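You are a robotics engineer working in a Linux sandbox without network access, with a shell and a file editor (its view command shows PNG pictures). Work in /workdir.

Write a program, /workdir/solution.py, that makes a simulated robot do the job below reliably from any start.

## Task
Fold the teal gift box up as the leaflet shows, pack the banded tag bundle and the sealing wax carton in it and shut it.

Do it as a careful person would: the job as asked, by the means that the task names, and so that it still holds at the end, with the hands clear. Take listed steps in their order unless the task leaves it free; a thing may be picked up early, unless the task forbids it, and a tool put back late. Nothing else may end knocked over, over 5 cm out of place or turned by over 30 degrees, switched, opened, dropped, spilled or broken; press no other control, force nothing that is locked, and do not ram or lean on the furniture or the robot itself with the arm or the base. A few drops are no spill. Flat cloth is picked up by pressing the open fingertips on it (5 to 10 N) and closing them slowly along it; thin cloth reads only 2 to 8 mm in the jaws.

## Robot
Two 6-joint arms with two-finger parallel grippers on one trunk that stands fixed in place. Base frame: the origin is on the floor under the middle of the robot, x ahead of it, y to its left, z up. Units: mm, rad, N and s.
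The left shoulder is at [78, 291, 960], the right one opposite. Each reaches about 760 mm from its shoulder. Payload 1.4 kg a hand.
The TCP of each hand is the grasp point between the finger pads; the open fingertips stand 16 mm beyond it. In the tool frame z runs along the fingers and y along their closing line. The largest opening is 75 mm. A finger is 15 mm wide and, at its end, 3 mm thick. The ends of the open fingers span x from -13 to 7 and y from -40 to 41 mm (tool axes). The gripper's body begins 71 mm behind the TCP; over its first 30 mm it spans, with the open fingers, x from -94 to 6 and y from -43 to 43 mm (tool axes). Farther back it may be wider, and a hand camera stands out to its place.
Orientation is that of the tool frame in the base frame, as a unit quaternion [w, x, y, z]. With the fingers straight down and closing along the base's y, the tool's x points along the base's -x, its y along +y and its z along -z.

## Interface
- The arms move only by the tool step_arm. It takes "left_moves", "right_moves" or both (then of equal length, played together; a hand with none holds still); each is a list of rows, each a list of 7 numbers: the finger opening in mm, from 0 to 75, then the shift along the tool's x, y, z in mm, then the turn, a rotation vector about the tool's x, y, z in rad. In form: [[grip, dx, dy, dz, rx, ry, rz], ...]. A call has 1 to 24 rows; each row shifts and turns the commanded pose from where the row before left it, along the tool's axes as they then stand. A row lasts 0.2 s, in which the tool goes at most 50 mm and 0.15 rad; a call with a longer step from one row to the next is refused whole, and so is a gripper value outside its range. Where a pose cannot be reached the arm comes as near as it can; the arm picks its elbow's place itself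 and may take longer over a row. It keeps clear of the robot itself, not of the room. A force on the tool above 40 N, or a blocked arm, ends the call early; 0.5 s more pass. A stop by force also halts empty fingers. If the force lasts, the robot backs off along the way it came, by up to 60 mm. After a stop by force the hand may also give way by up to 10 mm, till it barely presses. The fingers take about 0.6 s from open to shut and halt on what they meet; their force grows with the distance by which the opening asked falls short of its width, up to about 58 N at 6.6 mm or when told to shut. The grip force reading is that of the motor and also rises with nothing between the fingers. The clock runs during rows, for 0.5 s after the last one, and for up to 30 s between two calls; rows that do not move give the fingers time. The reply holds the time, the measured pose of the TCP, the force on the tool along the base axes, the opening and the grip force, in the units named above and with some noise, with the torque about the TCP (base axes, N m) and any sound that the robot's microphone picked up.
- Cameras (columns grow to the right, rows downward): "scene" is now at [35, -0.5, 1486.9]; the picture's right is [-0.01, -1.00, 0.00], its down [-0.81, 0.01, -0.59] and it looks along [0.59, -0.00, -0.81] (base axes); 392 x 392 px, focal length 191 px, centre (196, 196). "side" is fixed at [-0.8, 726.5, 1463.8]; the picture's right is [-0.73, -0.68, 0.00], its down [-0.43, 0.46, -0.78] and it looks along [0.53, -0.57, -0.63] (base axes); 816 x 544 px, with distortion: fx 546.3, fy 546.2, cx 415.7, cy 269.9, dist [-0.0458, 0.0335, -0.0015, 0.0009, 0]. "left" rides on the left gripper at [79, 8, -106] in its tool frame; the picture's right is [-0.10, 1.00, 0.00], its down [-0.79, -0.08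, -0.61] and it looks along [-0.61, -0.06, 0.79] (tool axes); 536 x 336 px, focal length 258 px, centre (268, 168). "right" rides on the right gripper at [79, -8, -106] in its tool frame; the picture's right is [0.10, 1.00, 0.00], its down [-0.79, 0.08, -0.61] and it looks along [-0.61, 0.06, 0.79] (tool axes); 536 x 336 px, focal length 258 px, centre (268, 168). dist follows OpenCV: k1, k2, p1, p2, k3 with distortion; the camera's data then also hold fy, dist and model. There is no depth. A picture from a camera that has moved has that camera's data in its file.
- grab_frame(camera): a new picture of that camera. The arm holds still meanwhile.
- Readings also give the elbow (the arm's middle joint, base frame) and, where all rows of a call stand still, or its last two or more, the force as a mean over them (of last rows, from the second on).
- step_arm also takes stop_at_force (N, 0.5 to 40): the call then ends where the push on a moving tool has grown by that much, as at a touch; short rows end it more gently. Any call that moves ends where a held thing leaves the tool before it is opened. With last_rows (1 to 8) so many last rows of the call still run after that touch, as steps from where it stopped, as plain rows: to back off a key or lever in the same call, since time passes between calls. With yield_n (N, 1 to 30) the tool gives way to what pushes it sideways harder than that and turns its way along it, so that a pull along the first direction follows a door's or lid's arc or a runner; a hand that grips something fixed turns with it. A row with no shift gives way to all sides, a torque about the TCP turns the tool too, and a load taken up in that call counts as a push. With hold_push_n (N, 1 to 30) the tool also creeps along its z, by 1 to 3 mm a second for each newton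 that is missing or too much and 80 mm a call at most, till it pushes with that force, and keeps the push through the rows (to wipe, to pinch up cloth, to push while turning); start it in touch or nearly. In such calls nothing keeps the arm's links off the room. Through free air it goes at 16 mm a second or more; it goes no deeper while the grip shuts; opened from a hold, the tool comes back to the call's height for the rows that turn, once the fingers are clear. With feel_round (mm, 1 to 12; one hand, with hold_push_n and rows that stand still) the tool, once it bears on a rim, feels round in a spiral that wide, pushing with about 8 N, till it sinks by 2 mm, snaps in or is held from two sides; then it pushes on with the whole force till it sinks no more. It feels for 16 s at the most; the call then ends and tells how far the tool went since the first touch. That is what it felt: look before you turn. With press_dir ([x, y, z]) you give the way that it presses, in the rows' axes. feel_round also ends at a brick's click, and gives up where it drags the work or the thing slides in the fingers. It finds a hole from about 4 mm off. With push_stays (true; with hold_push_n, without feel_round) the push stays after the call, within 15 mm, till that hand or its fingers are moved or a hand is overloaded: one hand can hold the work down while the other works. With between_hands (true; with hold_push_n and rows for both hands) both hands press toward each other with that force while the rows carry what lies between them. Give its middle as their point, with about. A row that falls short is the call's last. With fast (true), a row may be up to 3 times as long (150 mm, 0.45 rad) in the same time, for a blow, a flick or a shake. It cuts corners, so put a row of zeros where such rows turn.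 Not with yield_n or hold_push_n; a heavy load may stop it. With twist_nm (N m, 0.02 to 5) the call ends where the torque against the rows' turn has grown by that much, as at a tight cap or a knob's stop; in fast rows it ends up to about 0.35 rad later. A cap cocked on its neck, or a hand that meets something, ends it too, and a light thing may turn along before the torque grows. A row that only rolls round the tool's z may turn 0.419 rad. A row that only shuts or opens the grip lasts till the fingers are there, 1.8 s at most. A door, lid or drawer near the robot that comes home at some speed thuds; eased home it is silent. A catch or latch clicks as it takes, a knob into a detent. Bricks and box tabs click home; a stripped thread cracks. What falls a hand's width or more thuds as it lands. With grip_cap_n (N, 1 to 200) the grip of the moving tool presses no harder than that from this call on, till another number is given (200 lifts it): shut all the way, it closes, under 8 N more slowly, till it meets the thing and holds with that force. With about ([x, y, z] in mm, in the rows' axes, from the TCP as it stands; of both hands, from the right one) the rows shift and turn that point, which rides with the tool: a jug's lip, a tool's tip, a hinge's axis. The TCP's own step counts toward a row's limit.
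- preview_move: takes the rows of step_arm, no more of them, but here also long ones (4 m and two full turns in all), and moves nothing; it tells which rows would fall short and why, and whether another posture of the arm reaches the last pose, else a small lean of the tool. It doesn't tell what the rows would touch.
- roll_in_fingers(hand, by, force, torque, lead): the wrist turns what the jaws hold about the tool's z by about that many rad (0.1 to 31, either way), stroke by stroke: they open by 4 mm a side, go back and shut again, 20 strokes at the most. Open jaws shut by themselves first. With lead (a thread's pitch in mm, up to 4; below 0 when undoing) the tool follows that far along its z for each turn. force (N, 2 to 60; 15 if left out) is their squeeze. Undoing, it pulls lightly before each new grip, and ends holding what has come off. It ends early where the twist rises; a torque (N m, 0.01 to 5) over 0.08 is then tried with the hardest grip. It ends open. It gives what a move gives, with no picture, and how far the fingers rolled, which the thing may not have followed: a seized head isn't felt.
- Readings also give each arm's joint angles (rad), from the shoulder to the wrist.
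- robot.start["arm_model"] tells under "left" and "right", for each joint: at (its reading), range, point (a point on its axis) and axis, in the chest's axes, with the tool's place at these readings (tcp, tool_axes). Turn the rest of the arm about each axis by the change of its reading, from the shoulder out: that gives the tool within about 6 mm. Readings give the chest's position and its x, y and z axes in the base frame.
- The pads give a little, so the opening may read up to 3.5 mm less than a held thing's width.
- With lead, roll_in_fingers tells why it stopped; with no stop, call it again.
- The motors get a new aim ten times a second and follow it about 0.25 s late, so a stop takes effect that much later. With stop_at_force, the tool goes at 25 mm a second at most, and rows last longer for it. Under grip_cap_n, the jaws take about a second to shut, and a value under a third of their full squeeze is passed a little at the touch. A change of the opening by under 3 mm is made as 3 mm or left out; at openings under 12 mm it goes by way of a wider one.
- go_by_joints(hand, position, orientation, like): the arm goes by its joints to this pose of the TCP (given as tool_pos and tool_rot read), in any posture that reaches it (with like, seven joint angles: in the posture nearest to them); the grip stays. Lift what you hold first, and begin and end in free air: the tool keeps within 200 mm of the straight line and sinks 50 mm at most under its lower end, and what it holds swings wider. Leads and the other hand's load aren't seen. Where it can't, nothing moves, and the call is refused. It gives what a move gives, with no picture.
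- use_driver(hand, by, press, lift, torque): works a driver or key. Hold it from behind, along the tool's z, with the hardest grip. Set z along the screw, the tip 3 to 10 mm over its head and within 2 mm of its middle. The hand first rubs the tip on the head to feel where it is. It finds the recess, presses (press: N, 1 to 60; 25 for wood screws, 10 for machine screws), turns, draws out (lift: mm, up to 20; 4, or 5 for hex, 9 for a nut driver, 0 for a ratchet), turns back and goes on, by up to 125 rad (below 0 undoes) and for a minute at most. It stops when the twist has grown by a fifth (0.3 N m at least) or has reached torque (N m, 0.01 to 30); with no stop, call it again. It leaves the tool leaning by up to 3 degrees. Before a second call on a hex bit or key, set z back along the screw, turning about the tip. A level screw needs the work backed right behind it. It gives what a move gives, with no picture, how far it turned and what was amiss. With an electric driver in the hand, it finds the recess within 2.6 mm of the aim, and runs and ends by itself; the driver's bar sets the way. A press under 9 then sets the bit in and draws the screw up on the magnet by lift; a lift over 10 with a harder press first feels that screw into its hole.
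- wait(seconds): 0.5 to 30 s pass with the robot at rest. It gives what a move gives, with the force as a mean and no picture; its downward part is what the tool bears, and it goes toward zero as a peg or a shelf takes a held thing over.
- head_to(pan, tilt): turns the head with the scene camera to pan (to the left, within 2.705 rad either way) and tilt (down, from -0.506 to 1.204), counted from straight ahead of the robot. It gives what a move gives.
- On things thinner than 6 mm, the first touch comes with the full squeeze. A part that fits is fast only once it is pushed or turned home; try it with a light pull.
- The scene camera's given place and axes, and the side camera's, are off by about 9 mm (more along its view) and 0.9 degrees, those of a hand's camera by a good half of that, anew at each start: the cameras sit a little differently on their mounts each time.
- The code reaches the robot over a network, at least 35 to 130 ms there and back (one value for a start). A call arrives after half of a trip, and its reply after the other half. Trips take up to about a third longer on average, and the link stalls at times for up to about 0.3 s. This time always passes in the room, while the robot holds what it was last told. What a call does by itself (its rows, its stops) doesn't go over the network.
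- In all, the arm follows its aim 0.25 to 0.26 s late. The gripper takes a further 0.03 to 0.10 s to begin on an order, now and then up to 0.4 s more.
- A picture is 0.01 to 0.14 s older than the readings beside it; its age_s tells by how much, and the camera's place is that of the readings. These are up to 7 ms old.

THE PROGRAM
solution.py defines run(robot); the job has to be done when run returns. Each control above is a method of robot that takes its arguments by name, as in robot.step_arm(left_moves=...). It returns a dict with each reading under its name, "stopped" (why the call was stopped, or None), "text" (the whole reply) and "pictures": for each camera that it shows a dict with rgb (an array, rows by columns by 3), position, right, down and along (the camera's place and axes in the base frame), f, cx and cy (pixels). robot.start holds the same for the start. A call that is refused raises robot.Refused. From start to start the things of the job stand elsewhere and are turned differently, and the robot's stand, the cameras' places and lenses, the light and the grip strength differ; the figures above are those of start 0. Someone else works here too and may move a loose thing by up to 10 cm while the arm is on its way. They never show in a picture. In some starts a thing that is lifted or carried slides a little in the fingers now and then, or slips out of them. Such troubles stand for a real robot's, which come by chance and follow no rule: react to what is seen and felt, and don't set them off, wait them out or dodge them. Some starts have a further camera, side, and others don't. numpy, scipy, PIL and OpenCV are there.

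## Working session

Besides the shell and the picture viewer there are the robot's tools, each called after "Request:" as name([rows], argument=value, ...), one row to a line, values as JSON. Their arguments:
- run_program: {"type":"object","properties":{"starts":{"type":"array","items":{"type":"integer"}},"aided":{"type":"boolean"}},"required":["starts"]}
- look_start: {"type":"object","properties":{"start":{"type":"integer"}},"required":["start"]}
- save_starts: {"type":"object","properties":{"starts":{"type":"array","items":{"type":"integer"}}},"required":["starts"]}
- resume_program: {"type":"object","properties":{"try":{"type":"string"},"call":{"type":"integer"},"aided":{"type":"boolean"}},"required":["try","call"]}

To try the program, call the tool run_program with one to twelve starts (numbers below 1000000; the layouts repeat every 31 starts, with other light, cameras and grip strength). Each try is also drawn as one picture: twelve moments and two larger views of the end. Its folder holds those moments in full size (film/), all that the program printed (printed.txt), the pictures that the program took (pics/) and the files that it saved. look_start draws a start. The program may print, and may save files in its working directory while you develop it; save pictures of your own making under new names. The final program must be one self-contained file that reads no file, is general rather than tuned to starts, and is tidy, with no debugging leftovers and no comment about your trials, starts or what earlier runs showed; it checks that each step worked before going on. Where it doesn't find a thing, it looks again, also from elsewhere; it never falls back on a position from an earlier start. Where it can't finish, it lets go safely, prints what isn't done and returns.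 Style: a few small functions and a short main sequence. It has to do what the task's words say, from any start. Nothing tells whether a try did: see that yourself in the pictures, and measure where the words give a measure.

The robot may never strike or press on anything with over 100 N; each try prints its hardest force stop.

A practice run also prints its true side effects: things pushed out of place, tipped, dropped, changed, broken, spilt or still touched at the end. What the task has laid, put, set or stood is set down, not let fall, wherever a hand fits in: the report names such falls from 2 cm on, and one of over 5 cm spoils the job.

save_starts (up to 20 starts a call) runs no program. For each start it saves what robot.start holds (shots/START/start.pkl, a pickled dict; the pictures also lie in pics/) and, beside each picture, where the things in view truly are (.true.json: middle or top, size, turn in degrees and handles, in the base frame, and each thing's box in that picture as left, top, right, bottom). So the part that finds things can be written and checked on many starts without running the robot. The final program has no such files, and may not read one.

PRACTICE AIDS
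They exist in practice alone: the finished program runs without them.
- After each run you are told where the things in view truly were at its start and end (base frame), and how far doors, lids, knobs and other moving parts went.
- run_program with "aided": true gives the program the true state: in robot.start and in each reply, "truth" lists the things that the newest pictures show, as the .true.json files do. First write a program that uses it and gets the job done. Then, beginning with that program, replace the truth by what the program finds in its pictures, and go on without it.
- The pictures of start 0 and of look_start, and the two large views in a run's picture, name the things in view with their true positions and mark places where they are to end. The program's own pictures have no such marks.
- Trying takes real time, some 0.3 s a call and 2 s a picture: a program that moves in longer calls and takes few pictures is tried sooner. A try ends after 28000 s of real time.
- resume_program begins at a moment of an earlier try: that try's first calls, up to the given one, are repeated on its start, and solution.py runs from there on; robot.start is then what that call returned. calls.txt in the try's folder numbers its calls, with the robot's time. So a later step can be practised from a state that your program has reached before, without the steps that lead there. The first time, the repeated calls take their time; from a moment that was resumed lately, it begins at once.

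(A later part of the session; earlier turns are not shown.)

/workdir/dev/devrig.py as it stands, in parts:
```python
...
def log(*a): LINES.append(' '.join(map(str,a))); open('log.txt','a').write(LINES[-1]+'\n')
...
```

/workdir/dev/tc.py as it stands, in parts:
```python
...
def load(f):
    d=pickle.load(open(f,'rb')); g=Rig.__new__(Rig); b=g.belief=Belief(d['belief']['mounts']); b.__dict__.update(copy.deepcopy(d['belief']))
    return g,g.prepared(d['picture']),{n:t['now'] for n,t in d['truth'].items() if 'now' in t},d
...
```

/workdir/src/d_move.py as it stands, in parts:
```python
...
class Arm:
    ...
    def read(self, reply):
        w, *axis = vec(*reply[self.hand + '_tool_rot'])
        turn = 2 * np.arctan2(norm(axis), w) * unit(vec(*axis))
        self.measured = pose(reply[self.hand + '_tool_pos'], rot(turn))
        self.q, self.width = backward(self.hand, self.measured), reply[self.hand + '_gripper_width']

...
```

Request:
run_program(starts=[2,4,5,7,9,10,12,15,16,17,6,14], aided=true)

```text
start 2: the program ran to its end; ended at 1014 s after 514 calls; force stops 0; side effects: none; picture: runs/068_start2/film.png
truly, at the start (base frame, mm): teal gift box middle [399.0, 111.0, 751.0], turned 20.0 degrees; banded tag bundle middle [461.0, -191.0, 764.0], turned 178.0 degrees; teal gift box inside top [398.0, 113.0, 753.0], turned 20.0 degrees; sealing wax carton middle [453.0, -291.0, 764.0], turned 171.0 degrees; teal gift box left side middle [286.0, 70.0, 751.0], turned to 0.0 degrees (shut 90.0, open 0.0); teal gift box left back ear middle [248.0, 176.0, 751.0], turned to 0.0 degrees (shut 90.0, open 0.0); teal gift box back wall middle [360.0, 217.0, 751.0], turned to -0.0 degrees (shut 90.0, open 0.0); teal gift box left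 front ear middle [325.0, -35.0, 751.0], turned to -0.0 degrees (shut 90.0, open 0.0); teal gift box front wall middle [437.0, 6.0, 751.0], turned to -0.0 degrees (shut 90.0, open 0.0); teal gift box wall top middle [447.0, -21.0, 751.0], turned to -0.0 degrees (shut 90.0, open 0.0); teal gift box left lid wing middle [220.0, 283.0, 751.0], turned to 0.0 degrees (shut 90.0, open 0.0); teal gift box right side middle [511.0, 152.0, 751.0], turned to 0.0 degrees (shut 90.0, open 0.0); teal gift box lid middle [324.0, 317.0, 751.0], turned to 0.0 degrees (shut 90.0, open 0.0); teal gift box right back ear middle [473.0, 257.0, 751.0], turned to 0.0 degrees (shut 90.0, open 0.0); teal gift box inner wall middle [457.0, -48.0, 751.0], turned to 0.0 degrees (shut 90.0, open 0.0); teal gift box right front ear middle [549.0, 46.0, 751.0], turned to -0.0 degrees (shut 90.0, open 0.0)
truly, at the end (base frame, mm): small order board middle [457.0, -241.0, 753.0], turned 175.0 degrees
truly, parts that move: teal gift box left side turns from 90 (shut) to 0 (open) degrees: 0 at the start, 0 to 140.1 on the way, 89.7 at the end; teal gift box left back ear turns from 90 (shut) to 0 (open) degrees: 0 at the start, -11.4 to 160.4 on the way, 90 at the end; teal gift box back wall turns from 90 (shut) to 0 (open) degrees: -0 at the start, -0.4 to 90.5 on the way, 87.6 at the end; teal gift box left front ear turns from 90 (shut) to 0 (open) degrees: -0 at the start, -11.5 to 143.3 on the way, 89.6 at the end; teal gift box front wall turns from 90 (shut) to 0 (open) degrees: -0 at the start, -0 to 91.7 on the way, 89.5 at the end; teal gift box wall top turns from 90 (shut) to 0 (open) degrees: -0 at the start, -0 to 88 on the way, 86.1 at the end; teal gift box left lid wing turns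 from 90 (shut) to 0 (open) degrees: 0 at the start, 0 to 155.6 on the way, 88.1 at the end; teal gift box right side turns from 90 (shut) to 0 (open) degrees: 0 at the start, 0 to 140.4 on the way, 89.7 at the end
real 3431 sim 1014

start 4: the program ran to its end; ended at 1010 s after 492 calls; force stops 0; side effects: none; picture: runs/068_start4/film.png
truly, at the start (base frame, mm): teal gift box middle [383.0, 219.0, 751.0], turned 9.0 degrees; banded tag bundle middle [605.0, -25.0, 764.0], turned 137.0 degrees; teal gift box inside top [382.0, 221.0, 753.0], turned 9.0 degrees; sealing wax carton middle [533.0, -95.0, 764.0], turned 130.0 degrees; teal gift box left side middle [264.0, 201.0, 751.0], turned to 0.0 degrees (shut 90.0, open 0.0); teal gift box front wall middle [399.0, 108.0, 751.0], turned to -0.0 degrees (shut 90.0, open 0.0); teal gift box left front ear middle [281.0, 90.0, 751.0], turned to -0.0 degrees (shut 90.0, open 0.0); teal gift box back wall middle [366.0, 330.0, 751.0], turned to -0.0 degrees (shut 90.0, open 0.0); teal gift box left back ear middle [248.0, 311.0, 751.0], turned to 0.0 degrees (shut 90.0, open 0.0); teal gift box wall top middle [404.0, 79.0, 751.0], turned to -0.0 degrees (shut 90.0, open 0.0); teal gift box right side middle [501.0, 237.0, 751.0], turned to 0.0 degrees (shut 90.0, open 0.0); teal gift box inner wall middle [408.0, 51.0, 751.0], turned to -0.0 degrees (shut 90.0, open 0.0); teal gift box right front ear middle [518.0, 126.0, 751.0], turned to -0.0 degrees (shut 90.0, open 0.0); teal gift box right back ear middle [484.0, 347.0, 751.0], turned to 0.0 degrees (shut 90.0, open 0.0); teal gift box lid middle [350.0, 436.0, 751.0], turned to 0.0 degrees (shut 90.0, open 0.0); teal gift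 box left lid wing middle [241.0, 423.0, 751.0], turned to 0.0 degrees (shut 90.0, open 0.0)
truly, at the end (base frame, mm): teal gift box middle [346.0, 62.0, 751.0], turned 4.0 degrees; banded tag bundle middle [335.0, 96.0, 761.0], turned -176.0 degrees; sealing wax carton middle [355.0, 29.0, 761.0], turned 4.0 degrees; teal gift box left back ear middle [274.0, 141.0, 777.0], turned to 89.5 degrees (shut 90.0, open 0.0); teal gift box back wall middle [339.0, 150.0, 777.0], turned to 87.7 degrees (shut 90.0, open 0.0); teal gift box right back ear middle [405.0, 150.0, 777.0], turned to 89.5 degrees (shut 90.0, open 0.0)
truly, parts that move: teal gift box left side turns from 90 (shut) to 0 (open) degrees: 0 at the start, 0 to 141 on the way, 89.7 at the end; teal gift box front wall turns from 90 (shut) to 0 (open) degrees: -0 at the start, -0.1 to 93.5 on the way, 89.6 at the end; teal gift box left front ear turns from 90 (shut) to 0 (open) degrees: -0 at the start, -13.4 to 142.8 on the way, 89.6 at the end; teal gift box back wall turns from 90 (shut) to 0 (open) degrees: -0 at the start, -0.4 to 90.6 on the way, 87.7 at the end; teal gift box left back ear turns from 90 (shut) to 0 (open) degrees: 0 at the start, -13.3 to 157.5 on the way, 89.5 at the end; teal gift box wall top turns from 90 (shut) to 0 (open) degrees: -0 at the start, -0 to 79.6 on the way, 77.7 at the end; teal gift box right side turns from 90 (shut) to 0 (open) degrees: 0 at the start, 0 to 137.6 on the way, 89.7 at the end; teal gift box inner wall turns from 90 (shut) to 0 (open) degrees: -0 at the start, -0.1 to 123.6 on the way, 101.3 at the end
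real 3580 sim 1010

start 5: the program ran to its end; ended at 1127 s after 584 calls; force stops 1, the hardest at 40 N; side effects: none; picture: runs/068_start5/film.png
truly, at the start (base frame, mm): teal gift box middle [475.0, 209.0, 751.0], turned 36.0 degrees; banded tag bundle middle [375.0, -126.0, 764.0], turned -130.0 degrees; teal gift box inside top [474.0, 211.0, 753.0], turned 36.0 degrees; sealing wax carton middle [449.0, -194.0, 764.0], turned -137.0 degrees; teal gift box left back ear middle [313.0, 230.0, 751.0], turned to 0.0 degrees (shut 90.0, open 0.0); teal gift box left side middle [378.0, 140.0, 751.0], turned to 0.0 degrees (shut 90.0, open 0.0); teal gift box back wall middle [409.0, 301.0, 751.0], turned to -0.0 degrees (shut 90.0, open 0.0); teal gift box left lid wing middle [256.0, 326.0, 751.0], turned to 0.0 degrees (shut 90.0, open 0.0); teal gift box lid middle [347.0, 387.0, 751.0], turned to 0.0 degrees (shut 90.0, open 0.0); teal gift box left front ear middle [443.0, 48.0, 751.0], turned to -0.0 degrees (shut 90.0, open 0.0); teal gift box front wall middle [540.0, 118.0, 751.0], turned to -0.0 degrees (shut 90.0, open 0.0); teal gift box right back ear middle [507.0, 370.0, 751.0], turned to 0.0 degrees (shut 90.0, open 0.0); teal gift box wall top middle [557.0, 95.0, 751.0], turned to -0.0 degrees (shut 90.0, open 0.0); teal gift box right side middle [572.0, 279.0, 751.0], turned to 0.0 degrees (shut 90.0, open 0.0); teal gift box inner wall middle [574.0, 72.0, 751.0], turned to -0.0 degrees (shut 90.0, open 0.0); teal gift box right lid wing middle [434.0, 454.0, 751.0], turned to 0.0 degrees (shut 90.0, open 0.0)
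truly, at the end (base frame, mm): banded tag bundle middle [372.0, 39.0, 761.0], turned 167.0 degrees; sealing wax carton middle [395.0, 98.0, 761.0], turned 153.0 degrees; small order board middle [412.0, -160.0, 753.0], turned -133.0 degrees; teal gift box back wall middle [403.0, 158.0, 777.0], turned to 87.7 degrees (shut 90.0, open 0.0)
truly, parts that move: teal gift box left back ear turns from 90 (shut) to 0 (open) degrees: 0 at the start, -12.9 to 159.9 on the way, 89.5 at the end; teal gift box left side turns from 90 (shut) to 0 (open) degrees: 0 at the start, 0 to 140.9 on the way, 89.7 at the end; teal gift box back wall turns from 90 (shut) to 0 (open) degrees: -0 at the start, -0.5 to 90.6 on the way, 87.7 at the end; teal gift box left lid wing turns from 90 (shut) to 0 (open) degrees: 0 at the start, 0 to 169.5 on the way, 95.7 at the end; teal gift box lid turns from 90 (shut) to 0 (open) degrees: 0 at the start, -0.7 to 94.6 on the way, 94.6 at the end; teal gift box left front ear turns from 90 (shut) to 0 (open) degrees: -0 at the start, -13 to 142.8 on the way, 89.6 at the end; teal gift box front wall turns from 90 (shut) to 0 (open) degrees: -0 at the start, -0.4 to 90.6 on the way, 89.5 at the end; teal gift box right back ear turns from 90 (shut) to 0 (open) degrees: 0 at the start, -10 to 158.8 on the way, 89.5 at the end
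real 4171 sim 1127

start 7: the program ran to its end; ended at 951 s after 498 calls; force stops 0; side effects: none; picture: runs/068_start7/film.png
truly, at the start (base frame, mm): teal gift box middle [462.0, 159.0, 751.0], turned 30.0 degrees; banded tag bundle middle [579.0, -235.0, 764.0], turned 2.0 degrees; teal gift box inside top [461.0, 161.0, 753.0], turned 30.0 degrees; sealing wax carton middle [581.0, -135.0, 764.0], turned -5.0 degrees; teal gift box left back ear middle [302.0, 196.0, 751.0], turned to 0.0 degrees (shut 90.0, open 0.0); teal gift box left side middle [358.0, 99.0, 751.0], turned to 0.0 degrees (shut 90.0, open 0.0); teal gift box back wall middle [406.0, 256.0, 751.0], turned to -0.0 degrees (shut 90.0, open 0.0); teal gift box left lid wing middle [256.0, 297.0, 751.0], turned to 0.0 degrees (shut 90.0, open 0.0); teal gift box left front ear middle [414.0, 2.0, 751.0], turned to -0.0 degrees (shut 90.0, open 0.0); teal gift box lid middle [352.0, 349.0, 751.0], turned to 0.0 degrees (shut 90.0, open 0.0); teal gift box front wall middle [518.0, 62.0, 751.0], turned to -0.0 degrees (shut 90.0, open 0.0); teal gift box wall top middle [532.0, 37.0, 751.0], turned to -0.0 degrees (shut 90.0, open 0.0); teal gift box right back ear middle [509.0, 316.0, 751.0], turned to 0.0 degrees (shut 90.0, open 0.0); teal gift box right side middle [565.0, 219.0, 751.0], turned to 0.0 degrees (shut 90.0, open 0.0); teal gift box inner wall middle [546.0, 12.0, 751.0], turned to -0.0 degrees (shut 90.0, open 0.0); teal gift box lid flap middle [301.0, 438.0, 751.0], turned to 0.0 degrees (shut 90.0, open 0.0)
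truly, at the end (base frame, mm): teal gift box wall top middle [389.0, -70.0, 803.0], turned to 82.3 degrees (shut 90.0, open 0.0); small order board middle [580.0, -184.0, 753.0], turned -1.0 degrees; teal gift box inner wall middle [389.0, -66.0, 778.0], turned to 96.9 degrees (shut 90.0, open 0.0)
truly, parts that move: teal gift box left back ear turns from 90 (shut) to 0 (open) degrees: 0 at the start, -8.5 to 159.4 on the way, 90 at the end; teal gift box left side turns from 90 (shut) to 0 (open) degrees: 0 at the start, 0 to 138.7 on the way, 89.7 at the end; teal gift box back wall turns from 90 (shut) to 0 (open) degrees: -0 at the start, -0.6 to 90.5 on the way, 87.7 at the end; teal gift box left lid wing turns from 90 (shut) to 0 (open) degrees: 0 at the start, 0 to 163.7 on the way, 91.2 at the end; teal gift box left front ear turns from 90 (shut) to 0 (open) degrees: -0 at the start, -8.5 to 142.2 on the way, 89.8 at the end; teal gift box lid turns from 90 (shut) to 0 (open) degrees: 0 at the start, -0.8 to 94.7 on the way, 94.5 at the end; teal gift box front wall turns from 90 (shut) to 0 (open) degrees: -0 at the start, -0 to 90.5 on the way, 89.5 at the end; teal gift box wall top turns from 90 (shut) to 0 (open) degrees: -0 at the start, -0 to 82.7 on the way, 82.3 at the end
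real 3282 sim 951

start 9: the program ran to its end; ended at 948 s after 496 calls; force stops 2, the hardest at 40 N; side effects: none; picture: runs/068_start9/film.png
truly, at the start (base frame, mm): teal gift box middle [402.0, 113.0, 751.0], turned 22.0 degrees; banded tag bundle middle [328.0, -292.0, 764.0], turned -4.0 degrees; teal gift box inside top [402.0, 114.0, 753.0], turned 22.0 degrees; sealing wax carton middle [341.0, -193.0, 764.0], turned -11.0 degrees; teal gift box lid flap middle [281.0, 411.0, 751.0], turned to 0.0 degrees (shut 90.0, open 0.0); teal gift box lid middle [320.0, 316.0, 751.0], turned to 0.0 degrees (shut 90.0, open 0.0); small order board middle [334.0, -242.0, 753.0], turned -7.0 degrees; teal gift box left front ear middle [334.0, -37.0, 751.0], turned to -0.0 degrees (shut 90.0, open 0.0); teal gift box right lid wing middle [420.0, 360.0, 751.0], turned to 0.0 degrees (shut 90.0, open 0.0); teal gift box left lid wing middle [217.0, 278.0, 751.0], turned to 0.0 degrees (shut 90.0, open 0.0); teal gift box inner wall middle [466.0, -44.0, 751.0], turned to -0.0 degrees (shut 90.0, open 0.0); teal gift box wall top middle [455.0, -18.0, 751.0], turned to -0.0 degrees (shut 90.0, open 0.0); teal gift box front wall middle [444.0, 9.0, 751.0], turned to -0.0 degrees (shut 90.0, open 0.0); teal gift box left side middle [291.0, 68.0, 751.0], turned to 0.0 degrees (shut 90.0, open 0.0); teal gift box back wall middle [360.0, 217.0, 751.0], turned to -0.0 degrees (shut 90.0, open 0.0); teal gift box right back ear middle [471.0, 261.0, 751.0], turned to 0.0 degrees (shut 90.0, open 0.0)
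truly, at the end (base frame, mm): banded tag bundle middle [376.0, -65.0, 761.0], turned 2.0 degrees; small order board middle [335.0, -243.0, 753.0], turned -7.0 degrees; teal gift box wall top middle [364.0, -116.0, 803.0], turned to 78.1 degrees (shut 90.0, open 0.0); teal gift box front wall middle [364.0, -119.0, 777.0], turned to 89.6 degrees (shut 90.0, open 0.0); teal gift box inner wall middle [364.0, -112.0, 779.0], turned to 100.9 degrees (shut 90.0, open 0.0); teal gift box lid flap middle [364.0, -108.0, 775.0], turned to 85.2 degrees (shut 90.0, open 0.0); teal gift box right front ear middle [429.0, -113.0, 777.0], turned to 89.6 degrees (shut 90.0, open 0.0)
truly, parts that move: teal gift box lid flap turns from 90 (shut) to 0 (open) degrees: 0 at the start, 0 to 121.7 on the way, 85.2 at the end; teal gift box lid turns from 90 (shut) to 0 (open) degrees: 0 at the start, -0.7 to 94.7 on the way, 94.6 at the end; teal gift box left front ear turns from 90 (shut) to 0 (open) degrees: -0 at the start, -12.3 to 146.5 on the way, 89.6 at the end; teal gift box right lid wing turns from 90 (shut) to 0 (open) degrees: 0 at the start, 0 to 163.1 on the way, 90.8 at the end; teal gift box left lid wing turns from 90 (shut) to 0 (open) degrees: 0 at the start, 0 to 158.8 on the way, 88.9 at the end; teal gift box inner wall turns from 90 (shut) to 0 (open) degrees: -0 at the start, -0 to 121.2 on the way, 100.9 at the end; teal gift box wall top turns from 90 (shut) to 0 (open) degrees: -0 at the start, -0.2 to 80 on the way, 78.1 at the end; teal gift box front wall turns from 90 (shut) to 0 (open) degrees: -0 at the start, -0.1 to 90.6 on the way, 89.6 at the end
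real 3228 sim 948

start 10: the program ran to its end; ended at 1129 s after 570 calls; force stops 0; side effects: none; picture: runs/068_start10/film.png
truly, at the start (base frame, mm): teal gift box middle [367.0, 62.0, 751.0], turned -22.0 degrees; banded tag bundle middle [513.0, -303.0, 764.0], turned -11.0 degrees; teal gift box inside top [368.0, 63.0, 753.0], turned -22.0 degrees; sealing wax carton middle [537.0, -206.0, 764.0], turned -18.0 degrees; teal gift box left side middle [256.0, 106.0, 751.0], turned to 0.0 degrees (shut 90.0, open 0.0); teal gift box left front ear middle [215.0, 2.0, 751.0], turned to -0.0 degrees (shut 90.0, open 0.0); teal gift box front wall middle [326.0, -42.0, 751.0], turned to -0.0 degrees (shut 90.0, open 0.0); teal gift box wall top middle [315.0, -69.0, 751.0], turned to -0.0 degrees (shut 90.0, open 0.0); teal gift box inner wall middle [304.0, -96.0, 751.0], turned to -0.0 degrees (shut 90.0, open 0.0); teal gift box left back ear middle [298.0, 210.0, 751.0], turned to 0.0 degrees (shut 90.0, open 0.0); teal gift box back wall middle [409.0, 166.0, 751.0], turned to -0.0 degrees (shut 90.0, open 0.0); small order board middle [525.0, -254.0, 753.0], turned -14.0 degrees; teal gift box right side middle [478.0, 17.0, 751.0], turned to 0.0 degrees (shut 90.0, open 0.0); teal gift box right front ear middle [437.0, -87.0, 751.0], turned to -0.0 degrees (shut 90.0, open 0.0); teal gift box right back ear middle [520.0, 121.0, 751.0], turned to 0.0 degrees (shut 90.0, open 0.0); teal gift box left lid wing middle [349.0, 309.0, 751.0], turned to 0.0 degrees (shut 90.0, open 0.0)
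truly, at the end (base frame, mm): teal gift box middle [352.0, 124.0, 751.0], turned 11.0 degrees; sealing wax carton middle [353.0, 91.0, 761.0], turned -169.0 degrees; teal gift box back wall middle [335.0, 210.0, 777.0], turned to 87.7 degrees (shut 90.0, open 0.0); teal gift box left back ear middle [271.0, 194.0, 777.0], turned to 89.5 degrees (shut 90.0, open 0.0); small order board middle [525.0, -255.0, 753.0], turned -14.0 degrees; teal gift box right back ear middle [400.0, 219.0, 777.0], turned to 89.5 degrees (shut 90.0, open 0.0); teal gift box lid middle [350.0, 131.0, 800.0], turned to 94.4 degrees (shut 90.0, open 0.0); teal gift box left side middle [259.0, 106.0, 777.0], turned to 89.7 degrees (shut 90.0, open 0.0); teal gift box right lid wing middle [436.0, 146.0, 780.0], turned to 98.3 degrees (shut 90.0, open 0.0)
truly, parts that move: teal gift box left side turns from 90 (shut) to 0 (open) degrees: 0 at the start, 0 to 139 on the way, 89.7 at the end; teal gift box left front ear turns from 90 (shut) to 0 (open) degrees: -0 at the start, -9.1 to 145.4 on the way, 89.6 at the end; teal gift box front wall turns from 90 (shut) to 0 (open) degrees: -0 at the start, -0.1 to 92.8 on the way, 89.6 at the end; teal gift box wall top turns from 90 (shut) to 0 (open) degrees: -0 at the start, -0 to 80.2 on the way, 78.1 at the end; teal gift box inner wall turns from 90 (shut) to 0 (open) degrees: -0 at the start, -0 to 120.6 on the way, 101 at the end; teal gift box left back ear turns from 90 (shut) to 0 (open) degrees: 0 at the start, -9.1 to 158.2 on the way, 89.5 at the end; teal gift box back wall turns from 90 (shut) to 0 (open) degrees: -0 at the start, -0.4 to 90.6 on the way, 87.7 at the end; teal gift box right side turns from 90 (shut) to 0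 (open) degrees: 0 at the start, 0 to 140.4 on the way, 89.7 at the end
real 3855 sim 1129

start 12: the program ran to its end; ended at 878 s after 435 calls; force stops 0; side effects: none; picture: runs/068_start12/film.png
truly, at the start (base frame, mm): teal gift box middle [427.0, 179.0, 751.0], turned 8.0 degrees; banded tag bundle middle [447.0, -126.0, 764.0], turned 102.0 degrees; teal gift box inside top [426.0, 181.0, 753.0], turned 8.0 degrees; sealing wax carton middle [348.0, -142.0, 764.0], turned 95.0 degrees; teal gift box left side middle [308.0, 161.0, 751.0], turned to 0.0 degrees (shut 90.0, open 0.0); teal gift box left front ear middle [325.0, 50.0, 751.0], turned to -0.0 degrees (shut 90.0, open 0.0); teal gift box left back ear middle [292.0, 272.0, 751.0], turned to 0.0 degrees (shut 90.0, open 0.0); teal gift box front wall middle [443.0, 68.0, 751.0], turned to -0.0 degrees (shut 90.0, open 0.0); teal gift box back wall middle [410.0, 290.0, 751.0], turned to 0.0 degrees (shut 90.0, open 0.0); teal gift box wall top middle [447.0, 39.0, 751.0], turned to -0.0 degrees (shut 90.0, open 0.0); teal gift box inner wall middle [452.0, 11.0, 751.0], turned to 0.0 degrees (shut 90.0, open 0.0); teal gift box left lid wing middle [286.0, 383.0, 751.0], turned to 0.0 degrees (shut 90.0, open 0.0); teal gift box right side middle [545.0, 196.0, 751.0], turned to 0.0 degrees (shut 90.0, open 0.0); teal gift box lid middle [395.0, 396.0, 751.0], turned to 0.0 degrees (shut 90.0, open 0.0); teal gift box right front ear middle [561.0, 85.0, 751.0], turned to -0.0 degrees (shut 90.0, open 0.0); teal gift box right back ear middle [529.0, 307.0, 751.0], turned to 0.0 degrees (shut 90.0, open 0.0)
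truly, at the end (base frame, mm): sealing wax carton middle [353.0, 11.0, 761.0], turned -10.0 degrees; small order board middle [398.0, -134.0, 753.0], turned 99.0 degrees; teal gift box back wall middle [373.0, 132.0, 777.0], turned to 87.5 degrees (shut 90.0, open 0.0)
truly, parts that move: teal gift box left side turns from 90 (shut) to 0 (open) degrees: 0 at the start, 0 to 139.9 on the way, 89.7 at the end; teal gift box left front ear turns from 90 (shut) to 0 (open) degrees: -0 at the start, -10.9 to 146.8 on the way, 89.6 at the end; teal gift box left back ear turns from 90 (shut) to 0 (open) degrees: 0 at the start, -10.9 to 157.6 on the way, 89.4 at the end; teal gift box front wall turns from 90 (shut) to 0 (open) degrees: -0 at the start, -0 to 93 on the way, 89.5 at the end; teal gift box back wall turns from 90 (shut) to 0 (open) degrees: 0 at the start, -0.5 to 90.5 on the way, 87.5 at the end; teal gift box wall top turns from 90 (shut) to 0 (open) degrees: -0 at the start, -0 to 81.1 on the way, 79.5 at the end; teal gift box inner wall turns from 90 (shut) to 0 (open) degrees: 0 at the start, 0 to 112.8 on the way, 99.6 at the end; teal gift box left lid wing turns from 90 (shut) to 0 (open) degrees: 0 at the start, 0 to 163.5 on the way, 90.9 at the end
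real 2974 sim 878

start 15: the program ran to its end; ended at 1033 s after 522 calls; force stops 2, the hardest at 40 N; side effects: none; picture: runs/068_start15/film.png
truly, at the start (base frame, mm): teal gift box middle [457.0, 164.0, 751.0], turned -6.0 degrees; banded tag bundle middle [485.0, -157.0, 764.0], turned -138.0 degrees; teal gift box inside top [457.0, 166.0, 753.0], turned -6.0 degrees; sealing wax carton middle [547.0, -234.0, 764.0], turned -145.0 degrees; teal gift box left side middle [338.0, 176.0, 751.0], turned to 0.0 degrees (shut 90.0, open 0.0); teal gift box left back ear middle [349.0, 287.0, 751.0], turned to 0.0 degrees (shut 90.0, open 0.0); teal gift box back wall middle [468.0, 276.0, 751.0], turned to -0.0 degrees (shut 90.0, open 0.0); teal gift box left front ear middle [327.0, 64.0, 751.0], turned to -0.0 degrees (shut 90.0, open 0.0); teal gift box front wall middle [446.0, 52.0, 751.0], turned to -0.0 degrees (shut 90.0, open 0.0); teal gift box left lid wing middle [370.0, 396.0, 751.0], turned to 0.0 degrees (shut 90.0, open 0.0); teal gift box wall top middle [444.0, 24.0, 751.0], turned to -0.0 degrees (shut 90.0, open 0.0); teal gift box lid middle [479.0, 382.0, 751.0], turned to 0.0 degrees (shut 90.0, open 0.0); teal gift box right side middle [576.0, 152.0, 751.0], turned to 0.0 degrees (shut 90.0, open 0.0); teal gift box right back ear middle [587.0, 264.0, 751.0], turned to 0.0 degrees (shut 90.0, open 0.0); teal gift box inner wall middle [441.0, -5.0, 751.0], turned to 0.0 degrees (shut 90.0, open 0.0); teal gift box right front ear middle [565.0, 40.0, 751.0], turned to -0.0 degrees (shut 90.0, open 0.0)
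truly, at the end (base frame, mm): banded tag bundle middle [407.0, -15.0, 761.0], turned 177.0 degrees; small order board middle [516.0, -196.0, 753.0], turned -141.0 degrees; teal gift box wall top middle [405.0, -64.0, 803.0], turned to 80.7 degrees (shut 90.0, open 0.0)
truly, parts that move: teal gift box left side turns from 90 (shut) to 0 (open) degrees: 0 at the start, 0 to 139 on the way, 89.7 at the end; teal gift box left back ear turns from 90 (shut) to 0 (open) degrees: 0 at the start, -9.1 to 159.8 on the way, 89.4 at the end; teal gift box back wall turns from 90 (shut) to 0 (open) degrees: -0 at the start, -1 to 90.5 on the way, 87.5 at the end; teal gift box left front ear turns from 90 (shut) to 0 (open) degrees: -0 at the start, -9.1 to 148.3 on the way, 89.6 at the end; teal gift box front wall turns from 90 (shut) to 0 (open) degrees: -0 at the start, -0.1 to 91.4 on the way, 89.5 at the end; teal gift box left lid wing turns from 90 (shut) to 0 (open) degrees: 0 at the start, 0 to 164.9 on the way, 92 at the end; teal gift box wall top turns from 90 (shut) to 0 (open) degrees: -0 at the start, -0.2 to 82.4 on the way, 80.7 at the end; teal gift box lid turns from 90 (shut) to 0 (open) degrees: 0 at the start, -0.9 to 92.5 on the way, 92.5 at the end
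real 3649 sim 1032

start 16: the program ran to its end; ended at 993 s after 515 calls; force stops 1, the hardest at 40 N; side effects: none; picture: runs/068_start16/film.png
truly, at the start (base frame, mm): teal gift box middle [499.0, 264.0, 751.0], turned 17.0 degrees; banded tag bundle middle [566.0, -94.0, 764.0], turned 17.0 degrees; teal gift box inside top [499.0, 265.0, 753.0], turned 17.0 degrees; sealing wax carton middle [542.0, 3.0, 764.0], turned 10.0 degrees; teal gift box left lid wing middle [328.0, 444.0, 751.0], turned to 0.0 degrees (shut 90.0, open 0.0); teal gift box lid flap middle [403.0, 571.0, 751.0], turned to 0.0 degrees (shut 90.0, open 0.0); teal gift box lid middle [434.0, 473.0, 751.0], turned to 0.0 degrees (shut 90.0, open 0.0); teal gift box left back ear middle [352.0, 335.0, 751.0], turned to 0.0 degrees (shut 90.0, open 0.0); teal gift box back wall middle [466.0, 371.0, 751.0], turned to -0.0 degrees (shut 90.0, open 0.0); teal gift box right lid wing middle [537.0, 509.0, 751.0], turned to 0.0 degrees (shut 90.0, open 0.0); teal gift box left side middle [385.0, 228.0, 751.0], turned to 0.0 degrees (shut 90.0, open 0.0); teal gift box right back ear middle [580.0, 406.0, 751.0], turned to 0.0 degrees (shut 90.0, open 0.0)
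truly, at the end (base frame, mm): teal gift box middle [347.0, 15.0, 751.0], turned 4.0 degrees; banded tag bundle middle [308.0, 25.0, 761.0], turned 92.0 degrees; teal gift box inside top [347.0, 17.0, 753.0], turned 4.0 degrees; sealing wax carton middle [382.0, 7.0, 761.0], turned 86.0 degrees; teal gift box wall top middle [352.0, -68.0, 803.0], turned to 87.3 degrees (shut 90.0, open 0.0); teal gift box inner wall middle [352.0, -65.0, 778.0], turned to 91.9 degrees (shut 90.0, open 0.0)
truly, parts that move: teal gift box left lid wing turns from 90 (shut) to 0 (open) degrees: 0 at the start, 0 to 167.9 on the way, 94.4 at the end; teal gift box lid flap turns from 90 (shut) to 0 (open) degrees: 0 at the start, 0 to 124.2 on the way, 85.2 at the end; teal gift box lid turns from 90 (shut) to 0 (open) degrees: 0 at the start, -0.9 to 94.6 on the way, 94.6 at the end; teal gift box left back ear turns from 90 (shut) to 0 (open) degrees: 0 at the start, -12.4 to 154.1 on the way, 89.5 at the end; teal gift box back wall turns from 90 (shut) to 0 (open) degrees: -0 at the start, -0.8 to 90.5 on the way, 87.7 at the end; teal gift box right lid wing turns from 90 (shut) to 0 (open) degrees: 0 at the start, 0 to 166.8 on the way, 93.2 at the end; teal gift box left side turns from 90 (shut) to 0 (open) degrees: 0 at the start, 0 to 140.6 on the way, 89.7 at the end; teal gift box right back ear turns from 90 (shut) to 0 (open) degrees: 0 at the start, -10.9 to 161.9 on the way, 90.2 at the end
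real 3424 sim 993

start 17: the program ran to its end; ended at 921 s after 468 calls; force stops 1, the hardest at 40 N; side effects: none; picture: runs/068_start17/film.png
truly, at the start (base frame, mm): teal gift box middle [442.0, 141.0, 751.0], turned -17.0 degrees; banded tag bundle middle [632.0, -139.0, 764.0], turned 120.0 degrees; teal gift box inside top [443.0, 143.0, 753.0], turned -17.0 degrees; sealing wax carton middle [543.0, -184.0, 764.0], turned 113.0 degrees; teal gift box left side middle [328.0, 177.0, 751.0], turned to 0.0 degrees (shut 90.0, open 0.0); teal gift box left front ear middle [295.0, 70.0, 751.0], turned to -0.0 degrees (shut 90.0, open 0.0); teal gift box left back ear middle [362.0, 284.0, 751.0], turned to 0.0 degrees (shut 90.0, open 0.0); teal gift box front wall middle [409.0, 34.0, 751.0], turned to -0.0 degrees (shut 90.0, open 0.0); teal gift box wall top middle [400.0, 7.0, 751.0], turned to -0.0 degrees (shut 90.0, open 0.0); teal gift box back wall middle [476.0, 249.0, 751.0], turned to -0.0 degrees (shut 90.0, open 0.0); teal gift box inner wall middle [392.0, -20.0, 751.0], turned to -0.0 degrees (shut 90.0, open 0.0); teal gift box left lid wing middle [405.0, 387.0, 751.0], turned to 0.0 degrees (shut 90.0, open 0.0); teal gift box right side middle [557.0, 106.0, 751.0], turned to 0.0 degrees (shut 90.0, open 0.0); teal gift box right front ear middle [523.0, -2.0, 751.0], turned to -0.0 degrees (shut 90.0, open 0.0); teal gift box lid middle [508.0, 351.0, 751.0], turned to 0.0 degrees (shut 90.0, open 0.0); teal gift box right back ear middle [590.0, 212.0, 751.0], turned to 0.0 degrees (shut 90.0, open 0.0)
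truly, at the end (base frame, mm): sealing wax carton middle [406.0, -28.0, 761.0], turned -6.0 degrees; teal gift box wall top middle [393.0, -78.0, 803.0], turned to 80.7 degrees (shut 90.0, open 0.0); teal gift box front wall middle [392.0, -81.0, 777.0], turned to 89.5 degrees (shut 90.0, open 0.0)
truly, parts that move: teal gift box left side turns from 90 (shut) to 0 (open) degrees: 0 at the start, 0 to 140.2 on the way, 89.7 at the end; teal gift box left front ear turns from 90 (shut) to 0 (open) degrees: -0 at the start, -11.6 to 143 on the way, 89.6 at the end; teal gift box left back ear turns from 90 (shut) to 0 (open) degrees: 0 at the start, -11.5 to 157.2 on the way, 89.4 at the end; teal gift box front wall turns from 90 (shut) to 0 (open) degrees: -0 at the start, -0.1 to 92.8 on the way, 89.5 at the end; teal gift box wall top turns from 90 (shut) to 0 (open) degrees: -0 at the start, -0 to 82 on the way, 80.7 at the end; teal gift box back wall turns from 90 (shut) to 0 (open) degrees: -0 at the start, -0.7 to 90.5 on the way, 87.6 at the end; teal gift box inner wall turns from 90 (shut) to 0 (open) degrees: -0 at the start, -0 to 107.4 on the way, 98.3 at the end; teal gift box left lid wing turns from 90 (shut) to 0 (open) degrees: 0 at the start, 0 to 167.8 on the way, 93.7 at the end
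real 3188 sim 921

start 6: the program ran to its end; ended at 938 s after 480 calls; force stops 1, the hardest at 40 N; side effects: none; picture: runs/068_start6/film.png
truly, at the start (base frame, mm): teal gift box middle [330.0, 215.0, 751.0], turned -9.0 degrees; banded tag bundle middle [405.0, -114.0, 764.0], turned 149.0 degrees; teal gift box inside top [330.0, 217.0, 753.0], turned -9.0 degrees; sealing wax carton middle [348.0, -197.0, 764.0], turned 142.0 degrees; teal gift box back wall middle [347.0, 326.0, 751.0], turned to -0.0 degrees (shut 90.0, open 0.0); teal gift box left side middle [211.0, 234.0, 751.0], turned to -0.0 degrees (shut 90.0, open 0.0); teal gift box left back ear middle [229.0, 344.0, 751.0], turned to 0.0 degrees (shut 90.0, open 0.0); teal gift box front wall middle [312.0, 104.0, 751.0], turned to -0.0 degrees (shut 90.0, open 0.0); teal gift box right side middle [448.0, 197.0, 751.0], turned to 0.0 degrees (shut 90.0, open 0.0); teal gift box right back ear middle [465.0, 307.0, 751.0], turned to 0.0 degrees (shut 90.0, open 0.0); teal gift box left front ear middle [194.0, 123.0, 751.0], turned to -0.0 degrees (shut 90.0, open 0.0); teal gift box wall top middle [307.0, 76.0, 751.0], turned to -0.0 degrees (shut 90.0, open 0.0); teal gift box lid middle [364.0, 432.0, 751.0], turned to 0.0 degrees (shut 90.0, open 0.0); teal gift box inner wall middle [303.0, 48.0, 751.0], turned to -0.0 degrees (shut 90.0, open 0.0); teal gift box right front ear middle [430.0, 86.0, 751.0], turned to -0.0 degrees (shut 90.0, open 0.0); teal gift box left lid wing middle [256.0, 452.0, 751.0], turned to 0.0 degrees (shut 90.0, open 0.0)
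truly, at the end (base frame, mm): teal gift box middle [363.0, 75.0, 751.0], turned 5.0 degrees; small order board middle [376.0, -156.0, 753.0], turned 146.0 degrees; teal gift box back wall middle [355.0, 162.0, 777.0], turned to 87.7 degrees (shut 90.0, open 0.0)
truly, parts that move: teal gift box back wall turns from 90 (shut) to 0 (open) degrees: -0 at the start, -0.7 to 90.5 on the way, 87.7 at the end; teal gift box left side turns from 90 (shut) to 0 (open) degrees: -0 at the start, -0 to 140.4 on the way, 89.7 at the end; teal gift box left back ear turns from 90 (shut) to 0 (open) degrees: 0 at the start, -12 to 158.7 on the way, 90 at the end; teal gift box front wall turns from 90 (shut) to 0 (open) degrees: -0 at the start, -0.2 to 90.5 on the way, 89.5 at the end; teal gift box right side turns from 90 (shut) to 0 (open) degrees: 0 at the start, 0 to 140.9 on the way, 89.7 at the end; teal gift box right back ear turns from 90 (shut) to 0 (open) degrees: 0 at the start, -13.8 to 161.5 on the way, 89.5 at the end; teal gift box left front ear turns from 90 (shut) to 0 (open) degrees: -0 at the start, -12 to 143.1 on the way, 89.8 at the end; teal gift box wall top turns from 90 (shut) to 0 (open) degrees: -0 at the start, -0 to 83.2 on the way, 81.7 at the end
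real 3183 sim 938

start 14: the program ran to its end; ended at 1402 s after 659 calls; force stops 7, the hardest at 44 N; side effects: gift box front is still touched; gift box inner is still touched; gift box right side is still touched; picture: runs/068_start14/film.png
truly, at the start (base frame, mm): teal gift box middle [499.0, 108.0, 751.0], turned 5.0 degrees; banded tag bundle middle [751.0, -150.0, 764.0], turned 80.0 degrees; teal gift box inside top [499.0, 109.0, 753.0], turned 5.0 degrees; sealing wax carton middle [653.0, -127.0, 764.0], turned 73.0 degrees; teal gift box left side middle [380.0, 98.0, 751.0], turned to 0.0 degrees (shut 90.0, open 0.0); teal gift box left back ear middle [371.0, 210.0, 751.0], turned to 0.0 degrees (shut 90.0, open 0.0); teal gift box left front ear middle [389.0, -14.0, 751.0], turned to -0.0 degrees (shut 90.0, open 0.0); teal gift box left lid wing middle [373.0, 321.0, 751.0], turned to 0.0 degrees (shut 90.0, open 0.0); teal gift box back wall middle [490.0, 220.0, 751.0], turned to -0.0 degrees (shut 90.0, open 0.0); teal gift box inner wall middle [513.0, -61.0, 751.0], turned to -0.0 degrees (shut 90.0, open 0.0); teal gift box wall top middle [511.0, -33.0, 751.0], turned to -0.0 degrees (shut 90.0, open 0.0); teal gift box front wall middle [508.0, -4.0, 751.0], turned to -0.0 degrees (shut 90.0, open 0.0); teal gift box lid middle [482.0, 326.0, 751.0], turned to 0.0 degrees (shut 90.0, open 0.0); teal gift box right side middle [619.0, 117.0, 751.0], turned to 0.0 degrees (shut 90.0, open 0.0); teal gift box right back ear middle [610.0, 229.0, 751.0], turned to 0.0 degrees (shut 90.0, open 0.0); teal gift box right front ear middle [627.0, 5.0, 751.0], turned to -0.0 degrees (shut 90.0, open 0.0)
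truly, at the end (base frame, mm): teal gift box middle [435.0, 143.0, 751.0], turned 15.0 degrees; banded tag bundle middle [751.0, -150.0, 764.0], turned 80.0 degrees; teal gift box inside top [435.0, 145.0, 753.0], turned 15.0 degrees; sealing wax carton middle [653.0, -127.0, 764.0], turned 73.0 degrees; teal gift box inner wall middle [456.0, 66.0, 780.0], turned to 109.2 degrees (shut 90.0, open 0.0); teal gift box front wall middle [458.0, 60.0, 777.0], turned to 90.4 degrees (shut 90.0, open 0.0); teal gift box wall top middle [457.0, 63.0, 804.0], turned to 71.0 degrees (shut 90.0, open 0.0); teal gift box left front ear middle [394.0, 46.0, 778.0], turned to 89.9 degrees (shut 90.0, open 0.0); teal gift box right side middle [527.0, 168.0, 777.0], turned to 88.4 degrees (shut 90.0, open 0.0); teal gift box right back ear middle [477.0, 243.0, 778.0], turned to 85.9 degrees (shut 90.0, open 0.0); teal gift box right front ear middle [520.0, 80.0, 778.0], turned to 89.9 degrees (shut 90.0, open 0.0); teal gift box left side middle [344.0, 119.0, 777.0], turned to 88.4 degrees (shut 90.0, open 0.0); teal gift box back wall middle [406.0, 252.0, 751.0], turned to 0.0 degrees (shut 90.0, open 0.0); teal gift box left back ear middle [350.0, 208.0, 778.0], turned to 87.1 degrees (shut 90.0, open 0.0); teal gift box right lid wing middle [484.0, 386.0, 752.0], turned to 0.5 degrees (shut 90.0, open 0.0); teal gift box lid middle [379.0, 355.0, 752.0], turned to -0.0 degrees (shut 90.0, open 0.0)
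truly, parts that move: teal gift box left side turns from 90 (shut) to 0 (open) degrees: 0 at the start, 0 to 135.7 on the way, 88.4 at the end; teal gift box left back ear turns from 90 (shut) to 0 (open) degrees: 0 at the start, -3.1 to 158.4 on the way, 87.1 at the end; teal gift box left front ear turns from 90 (shut) to 0 (open) degrees: -0 at the start, -3.1 to 146.6 on the way, 89.9 at the end; teal gift box left lid wing turns from 90 (shut) to 0 (open) degrees: 0 at the start, 0 to 0.1 on the way, 0.1 at the end; teal gift box back wall turns from 90 (shut) to 0 (open) degrees: -0 at the start, -0.1 to 0.4 on the way, 0 at the end; teal gift box inner wall turns from 90 (shut) to 0 (open) degrees: -0 at the start, -0 to 121 on the way, 109.2 at the end; teal gift box wall top turns from 90 (shut) to 0 (open) degrees: -0 at the start, -0 to 73.2 on the way, 71 at the end; teal gift box front wall turns from 90 (shut) to 0 (open) degrees: -0 at the start, -0.1 to 91.9 on the way, 90.4 at the end
       ~~~~^^^^^^^^^^^^^^^^^^^^^^^^^^^^
  File "solution.py", line 2260, in snap
    p=g.robot.grab_frame(camera=cam)['pictures'][cam]
      ~~~~~~~~~~~~~~~~~~^^^^^^^^^^^^
  File "solution.py", line 2226, in call
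    if s.t>LIMIT: raise TimeoutError
                  ^^^^^^^^^^^^^^^^^^
TimeoutError

real 4756 sim 1402
```

```bash
cd /workdir
python3 - <<'EOF'
import pickle,glob,re
for s in (2,4,5,7,9,10,12,15,16,17,6,14):
    d=f'/workdir/runs/068_start{s}'; L=pickle.load(open(d+'/log.pkl','rb')); a=L[-1][4]; t=open(d+'/log.txt').read()
    c=lambda k: len(re.findall(k,t))
    print(s,{k:round(v) for k,v in a.items() if k in('near','far','front','top','inner','back','lid','flap','near wing','far wing')},'hoist',c('== hoist'),'raise',c('== raise'),'roll',c('== roll_over'),'click',c('== click'),'clicks',c('heard.*click'),'lower',c('== lower'),'slide',c('> slide'),'pick',c('> plan_tr'),'shift',c('SHIFT'),'BAD',c('BAD'),'TR',c('TROUBLE'),'stop',c('stopped:'),'UNR',c('UNREACH'))
EOF
```

```text
2 {'near': 90, 'back': 88, 'front': 90, 'top': 86, 'near wing': 88, 'far': 90, 'lid': 94, 'inner': 93, 'flap': 86, 'far wing': 94} hoist 2 raise 1 roll 1 click 1 clicks 1 lower 1 slide 4 pick 9 shift 9 BAD 0 TR 0 stop 1 UNR 0
4 {'near': 90, 'front': 90, 'back': 88, 'top': 78, 'far': 90, 'inner': 101, 'lid': 94, 'near wing': 94, 'flap': 85, 'far wing': 93} hoist 2 raise 1 roll 1 click 1 clicks 1 lower 1 slide 1 pick 2 shift 7 BAD 0 TR 0 stop 0 UNR 0
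5 {'near': 90, 'back': 88, 'near wing': 96, 'lid': 95, 'front': 90, 'top': 80, 'far': 90, 'inner': 99, 'far wing': 91, 'flap': 85} hoist 1 raise 1 roll 4 click 2 clicks 1 lower 1 slide 0 pick 2 shift 8 BAD 3 TR 0 stop 6 UNR 0
7 {'near': 90, 'back': 88, 'near wing': 91, 'lid': 94, 'front': 90, 'top': 82, 'far': 90, 'inner': 97, 'flap': 85, 'far wing': 94} hoist 1 raise 1 roll 1 click 1 clicks 1 lower 1 slide 0 pick 2 shift 9 BAD 2 TR 0 stop 1 UNR 0
9 {'flap': 85, 'lid': 95, 'far wing': 91, 'near wing': 89, 'inner': 101, 'top': 78, 'front': 90, 'near': 90, 'back': 88, 'far': 90} hoist 2 raise 1 roll 1 click 1 clicks 1 lower 1 slide 0 pick 2 shift 5 BAD 3 TR 0 stop 6 UNR 0
10 {'near': 90, 'front': 90, 'top': 78, 'inner': 101, 'back': 88, 'far': 90, 'near wing': 94, 'flap': 85, 'lid': 94, 'far wing': 98} hoist 1 raise 1 roll 1 click 1 clicks 1 lower 1 slide 6 pick 5 shift 8 BAD 1 TR 0 stop 0 UNR 6
12 {'near': 90, 'front': 90, 'back': 88, 'top': 80, 'inner': 100, 'near wing': 91, 'far': 90, 'lid': 93, 'flap': 87, 'far wing': 92} hoist 1 raise 1 roll 1 click 1 clicks 1 lower 1 slide 0 pick 2 shift 5 BAD 0 TR 0 stop 0 UNR 0
15 {'near': 90, 'back': 88, 'front': 90, 'near wing': 92, 'top': 81, 'lid': 92, 'far': 90, 'inner': 98, 'flap': 87, 'far wing': 96} hoist 1 raise 1 roll 1 click 1 clicks 1 lower 1 slide 0 pick 2 shift 11 BAD 0 TR 0 stop 4 UNR 0
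16 {'near wing': 94, 'flap': 85, 'lid': 95, 'back': 88, 'far wing': 93, 'near': 90, 'inner': 92, 'top': 87, 'front': 89, 'far': 90} hoist 1 raise 1 roll 1 click 1 clicks 1 lower 1 slide 0 pick 2 shift 9 BAD 0 TR 0 stop 4 UNR 0
17 {'near': 90, 'front': 90, 'top': 81, 'back': 88, 'inner': 98, 'near wing': 94, 'far': 90, 'lid': 93, 'flap': 86, 'far wing': 95} hoist 1 raise 1 roll 1 click 1 clicks 1 lower 1 slide 1 pick 2 shift 7 BAD 0 TR 0 stop 2 UNR 0
6 {'back': 88, 'near': 90, 'front': 90, 'far': 90, 'top': 82, 'lid': 95, 'inner': 97, 'near wing': 92, 'flap': 85, 'far wing': 95} hoist 1 raise 1 roll 1 click 1 clicks 1 lower 1 slide 0 pick 2 shift 9 BAD 1 TR 0 stop 3 UNR 0
14 {'near': 88, 'near wing': 0, 'back': 0, 'inner': 109, 'top': 71, 'front': 90, 'lid': 0, 'far': 88, 'flap': 0, 'far wing': 0} hoist 1 raise 1 roll 2 click 1 clicks 0 lower 0 slide 0 pick 0 shift 36 BAD 30 TR 0 stop 14 UNR 131
```

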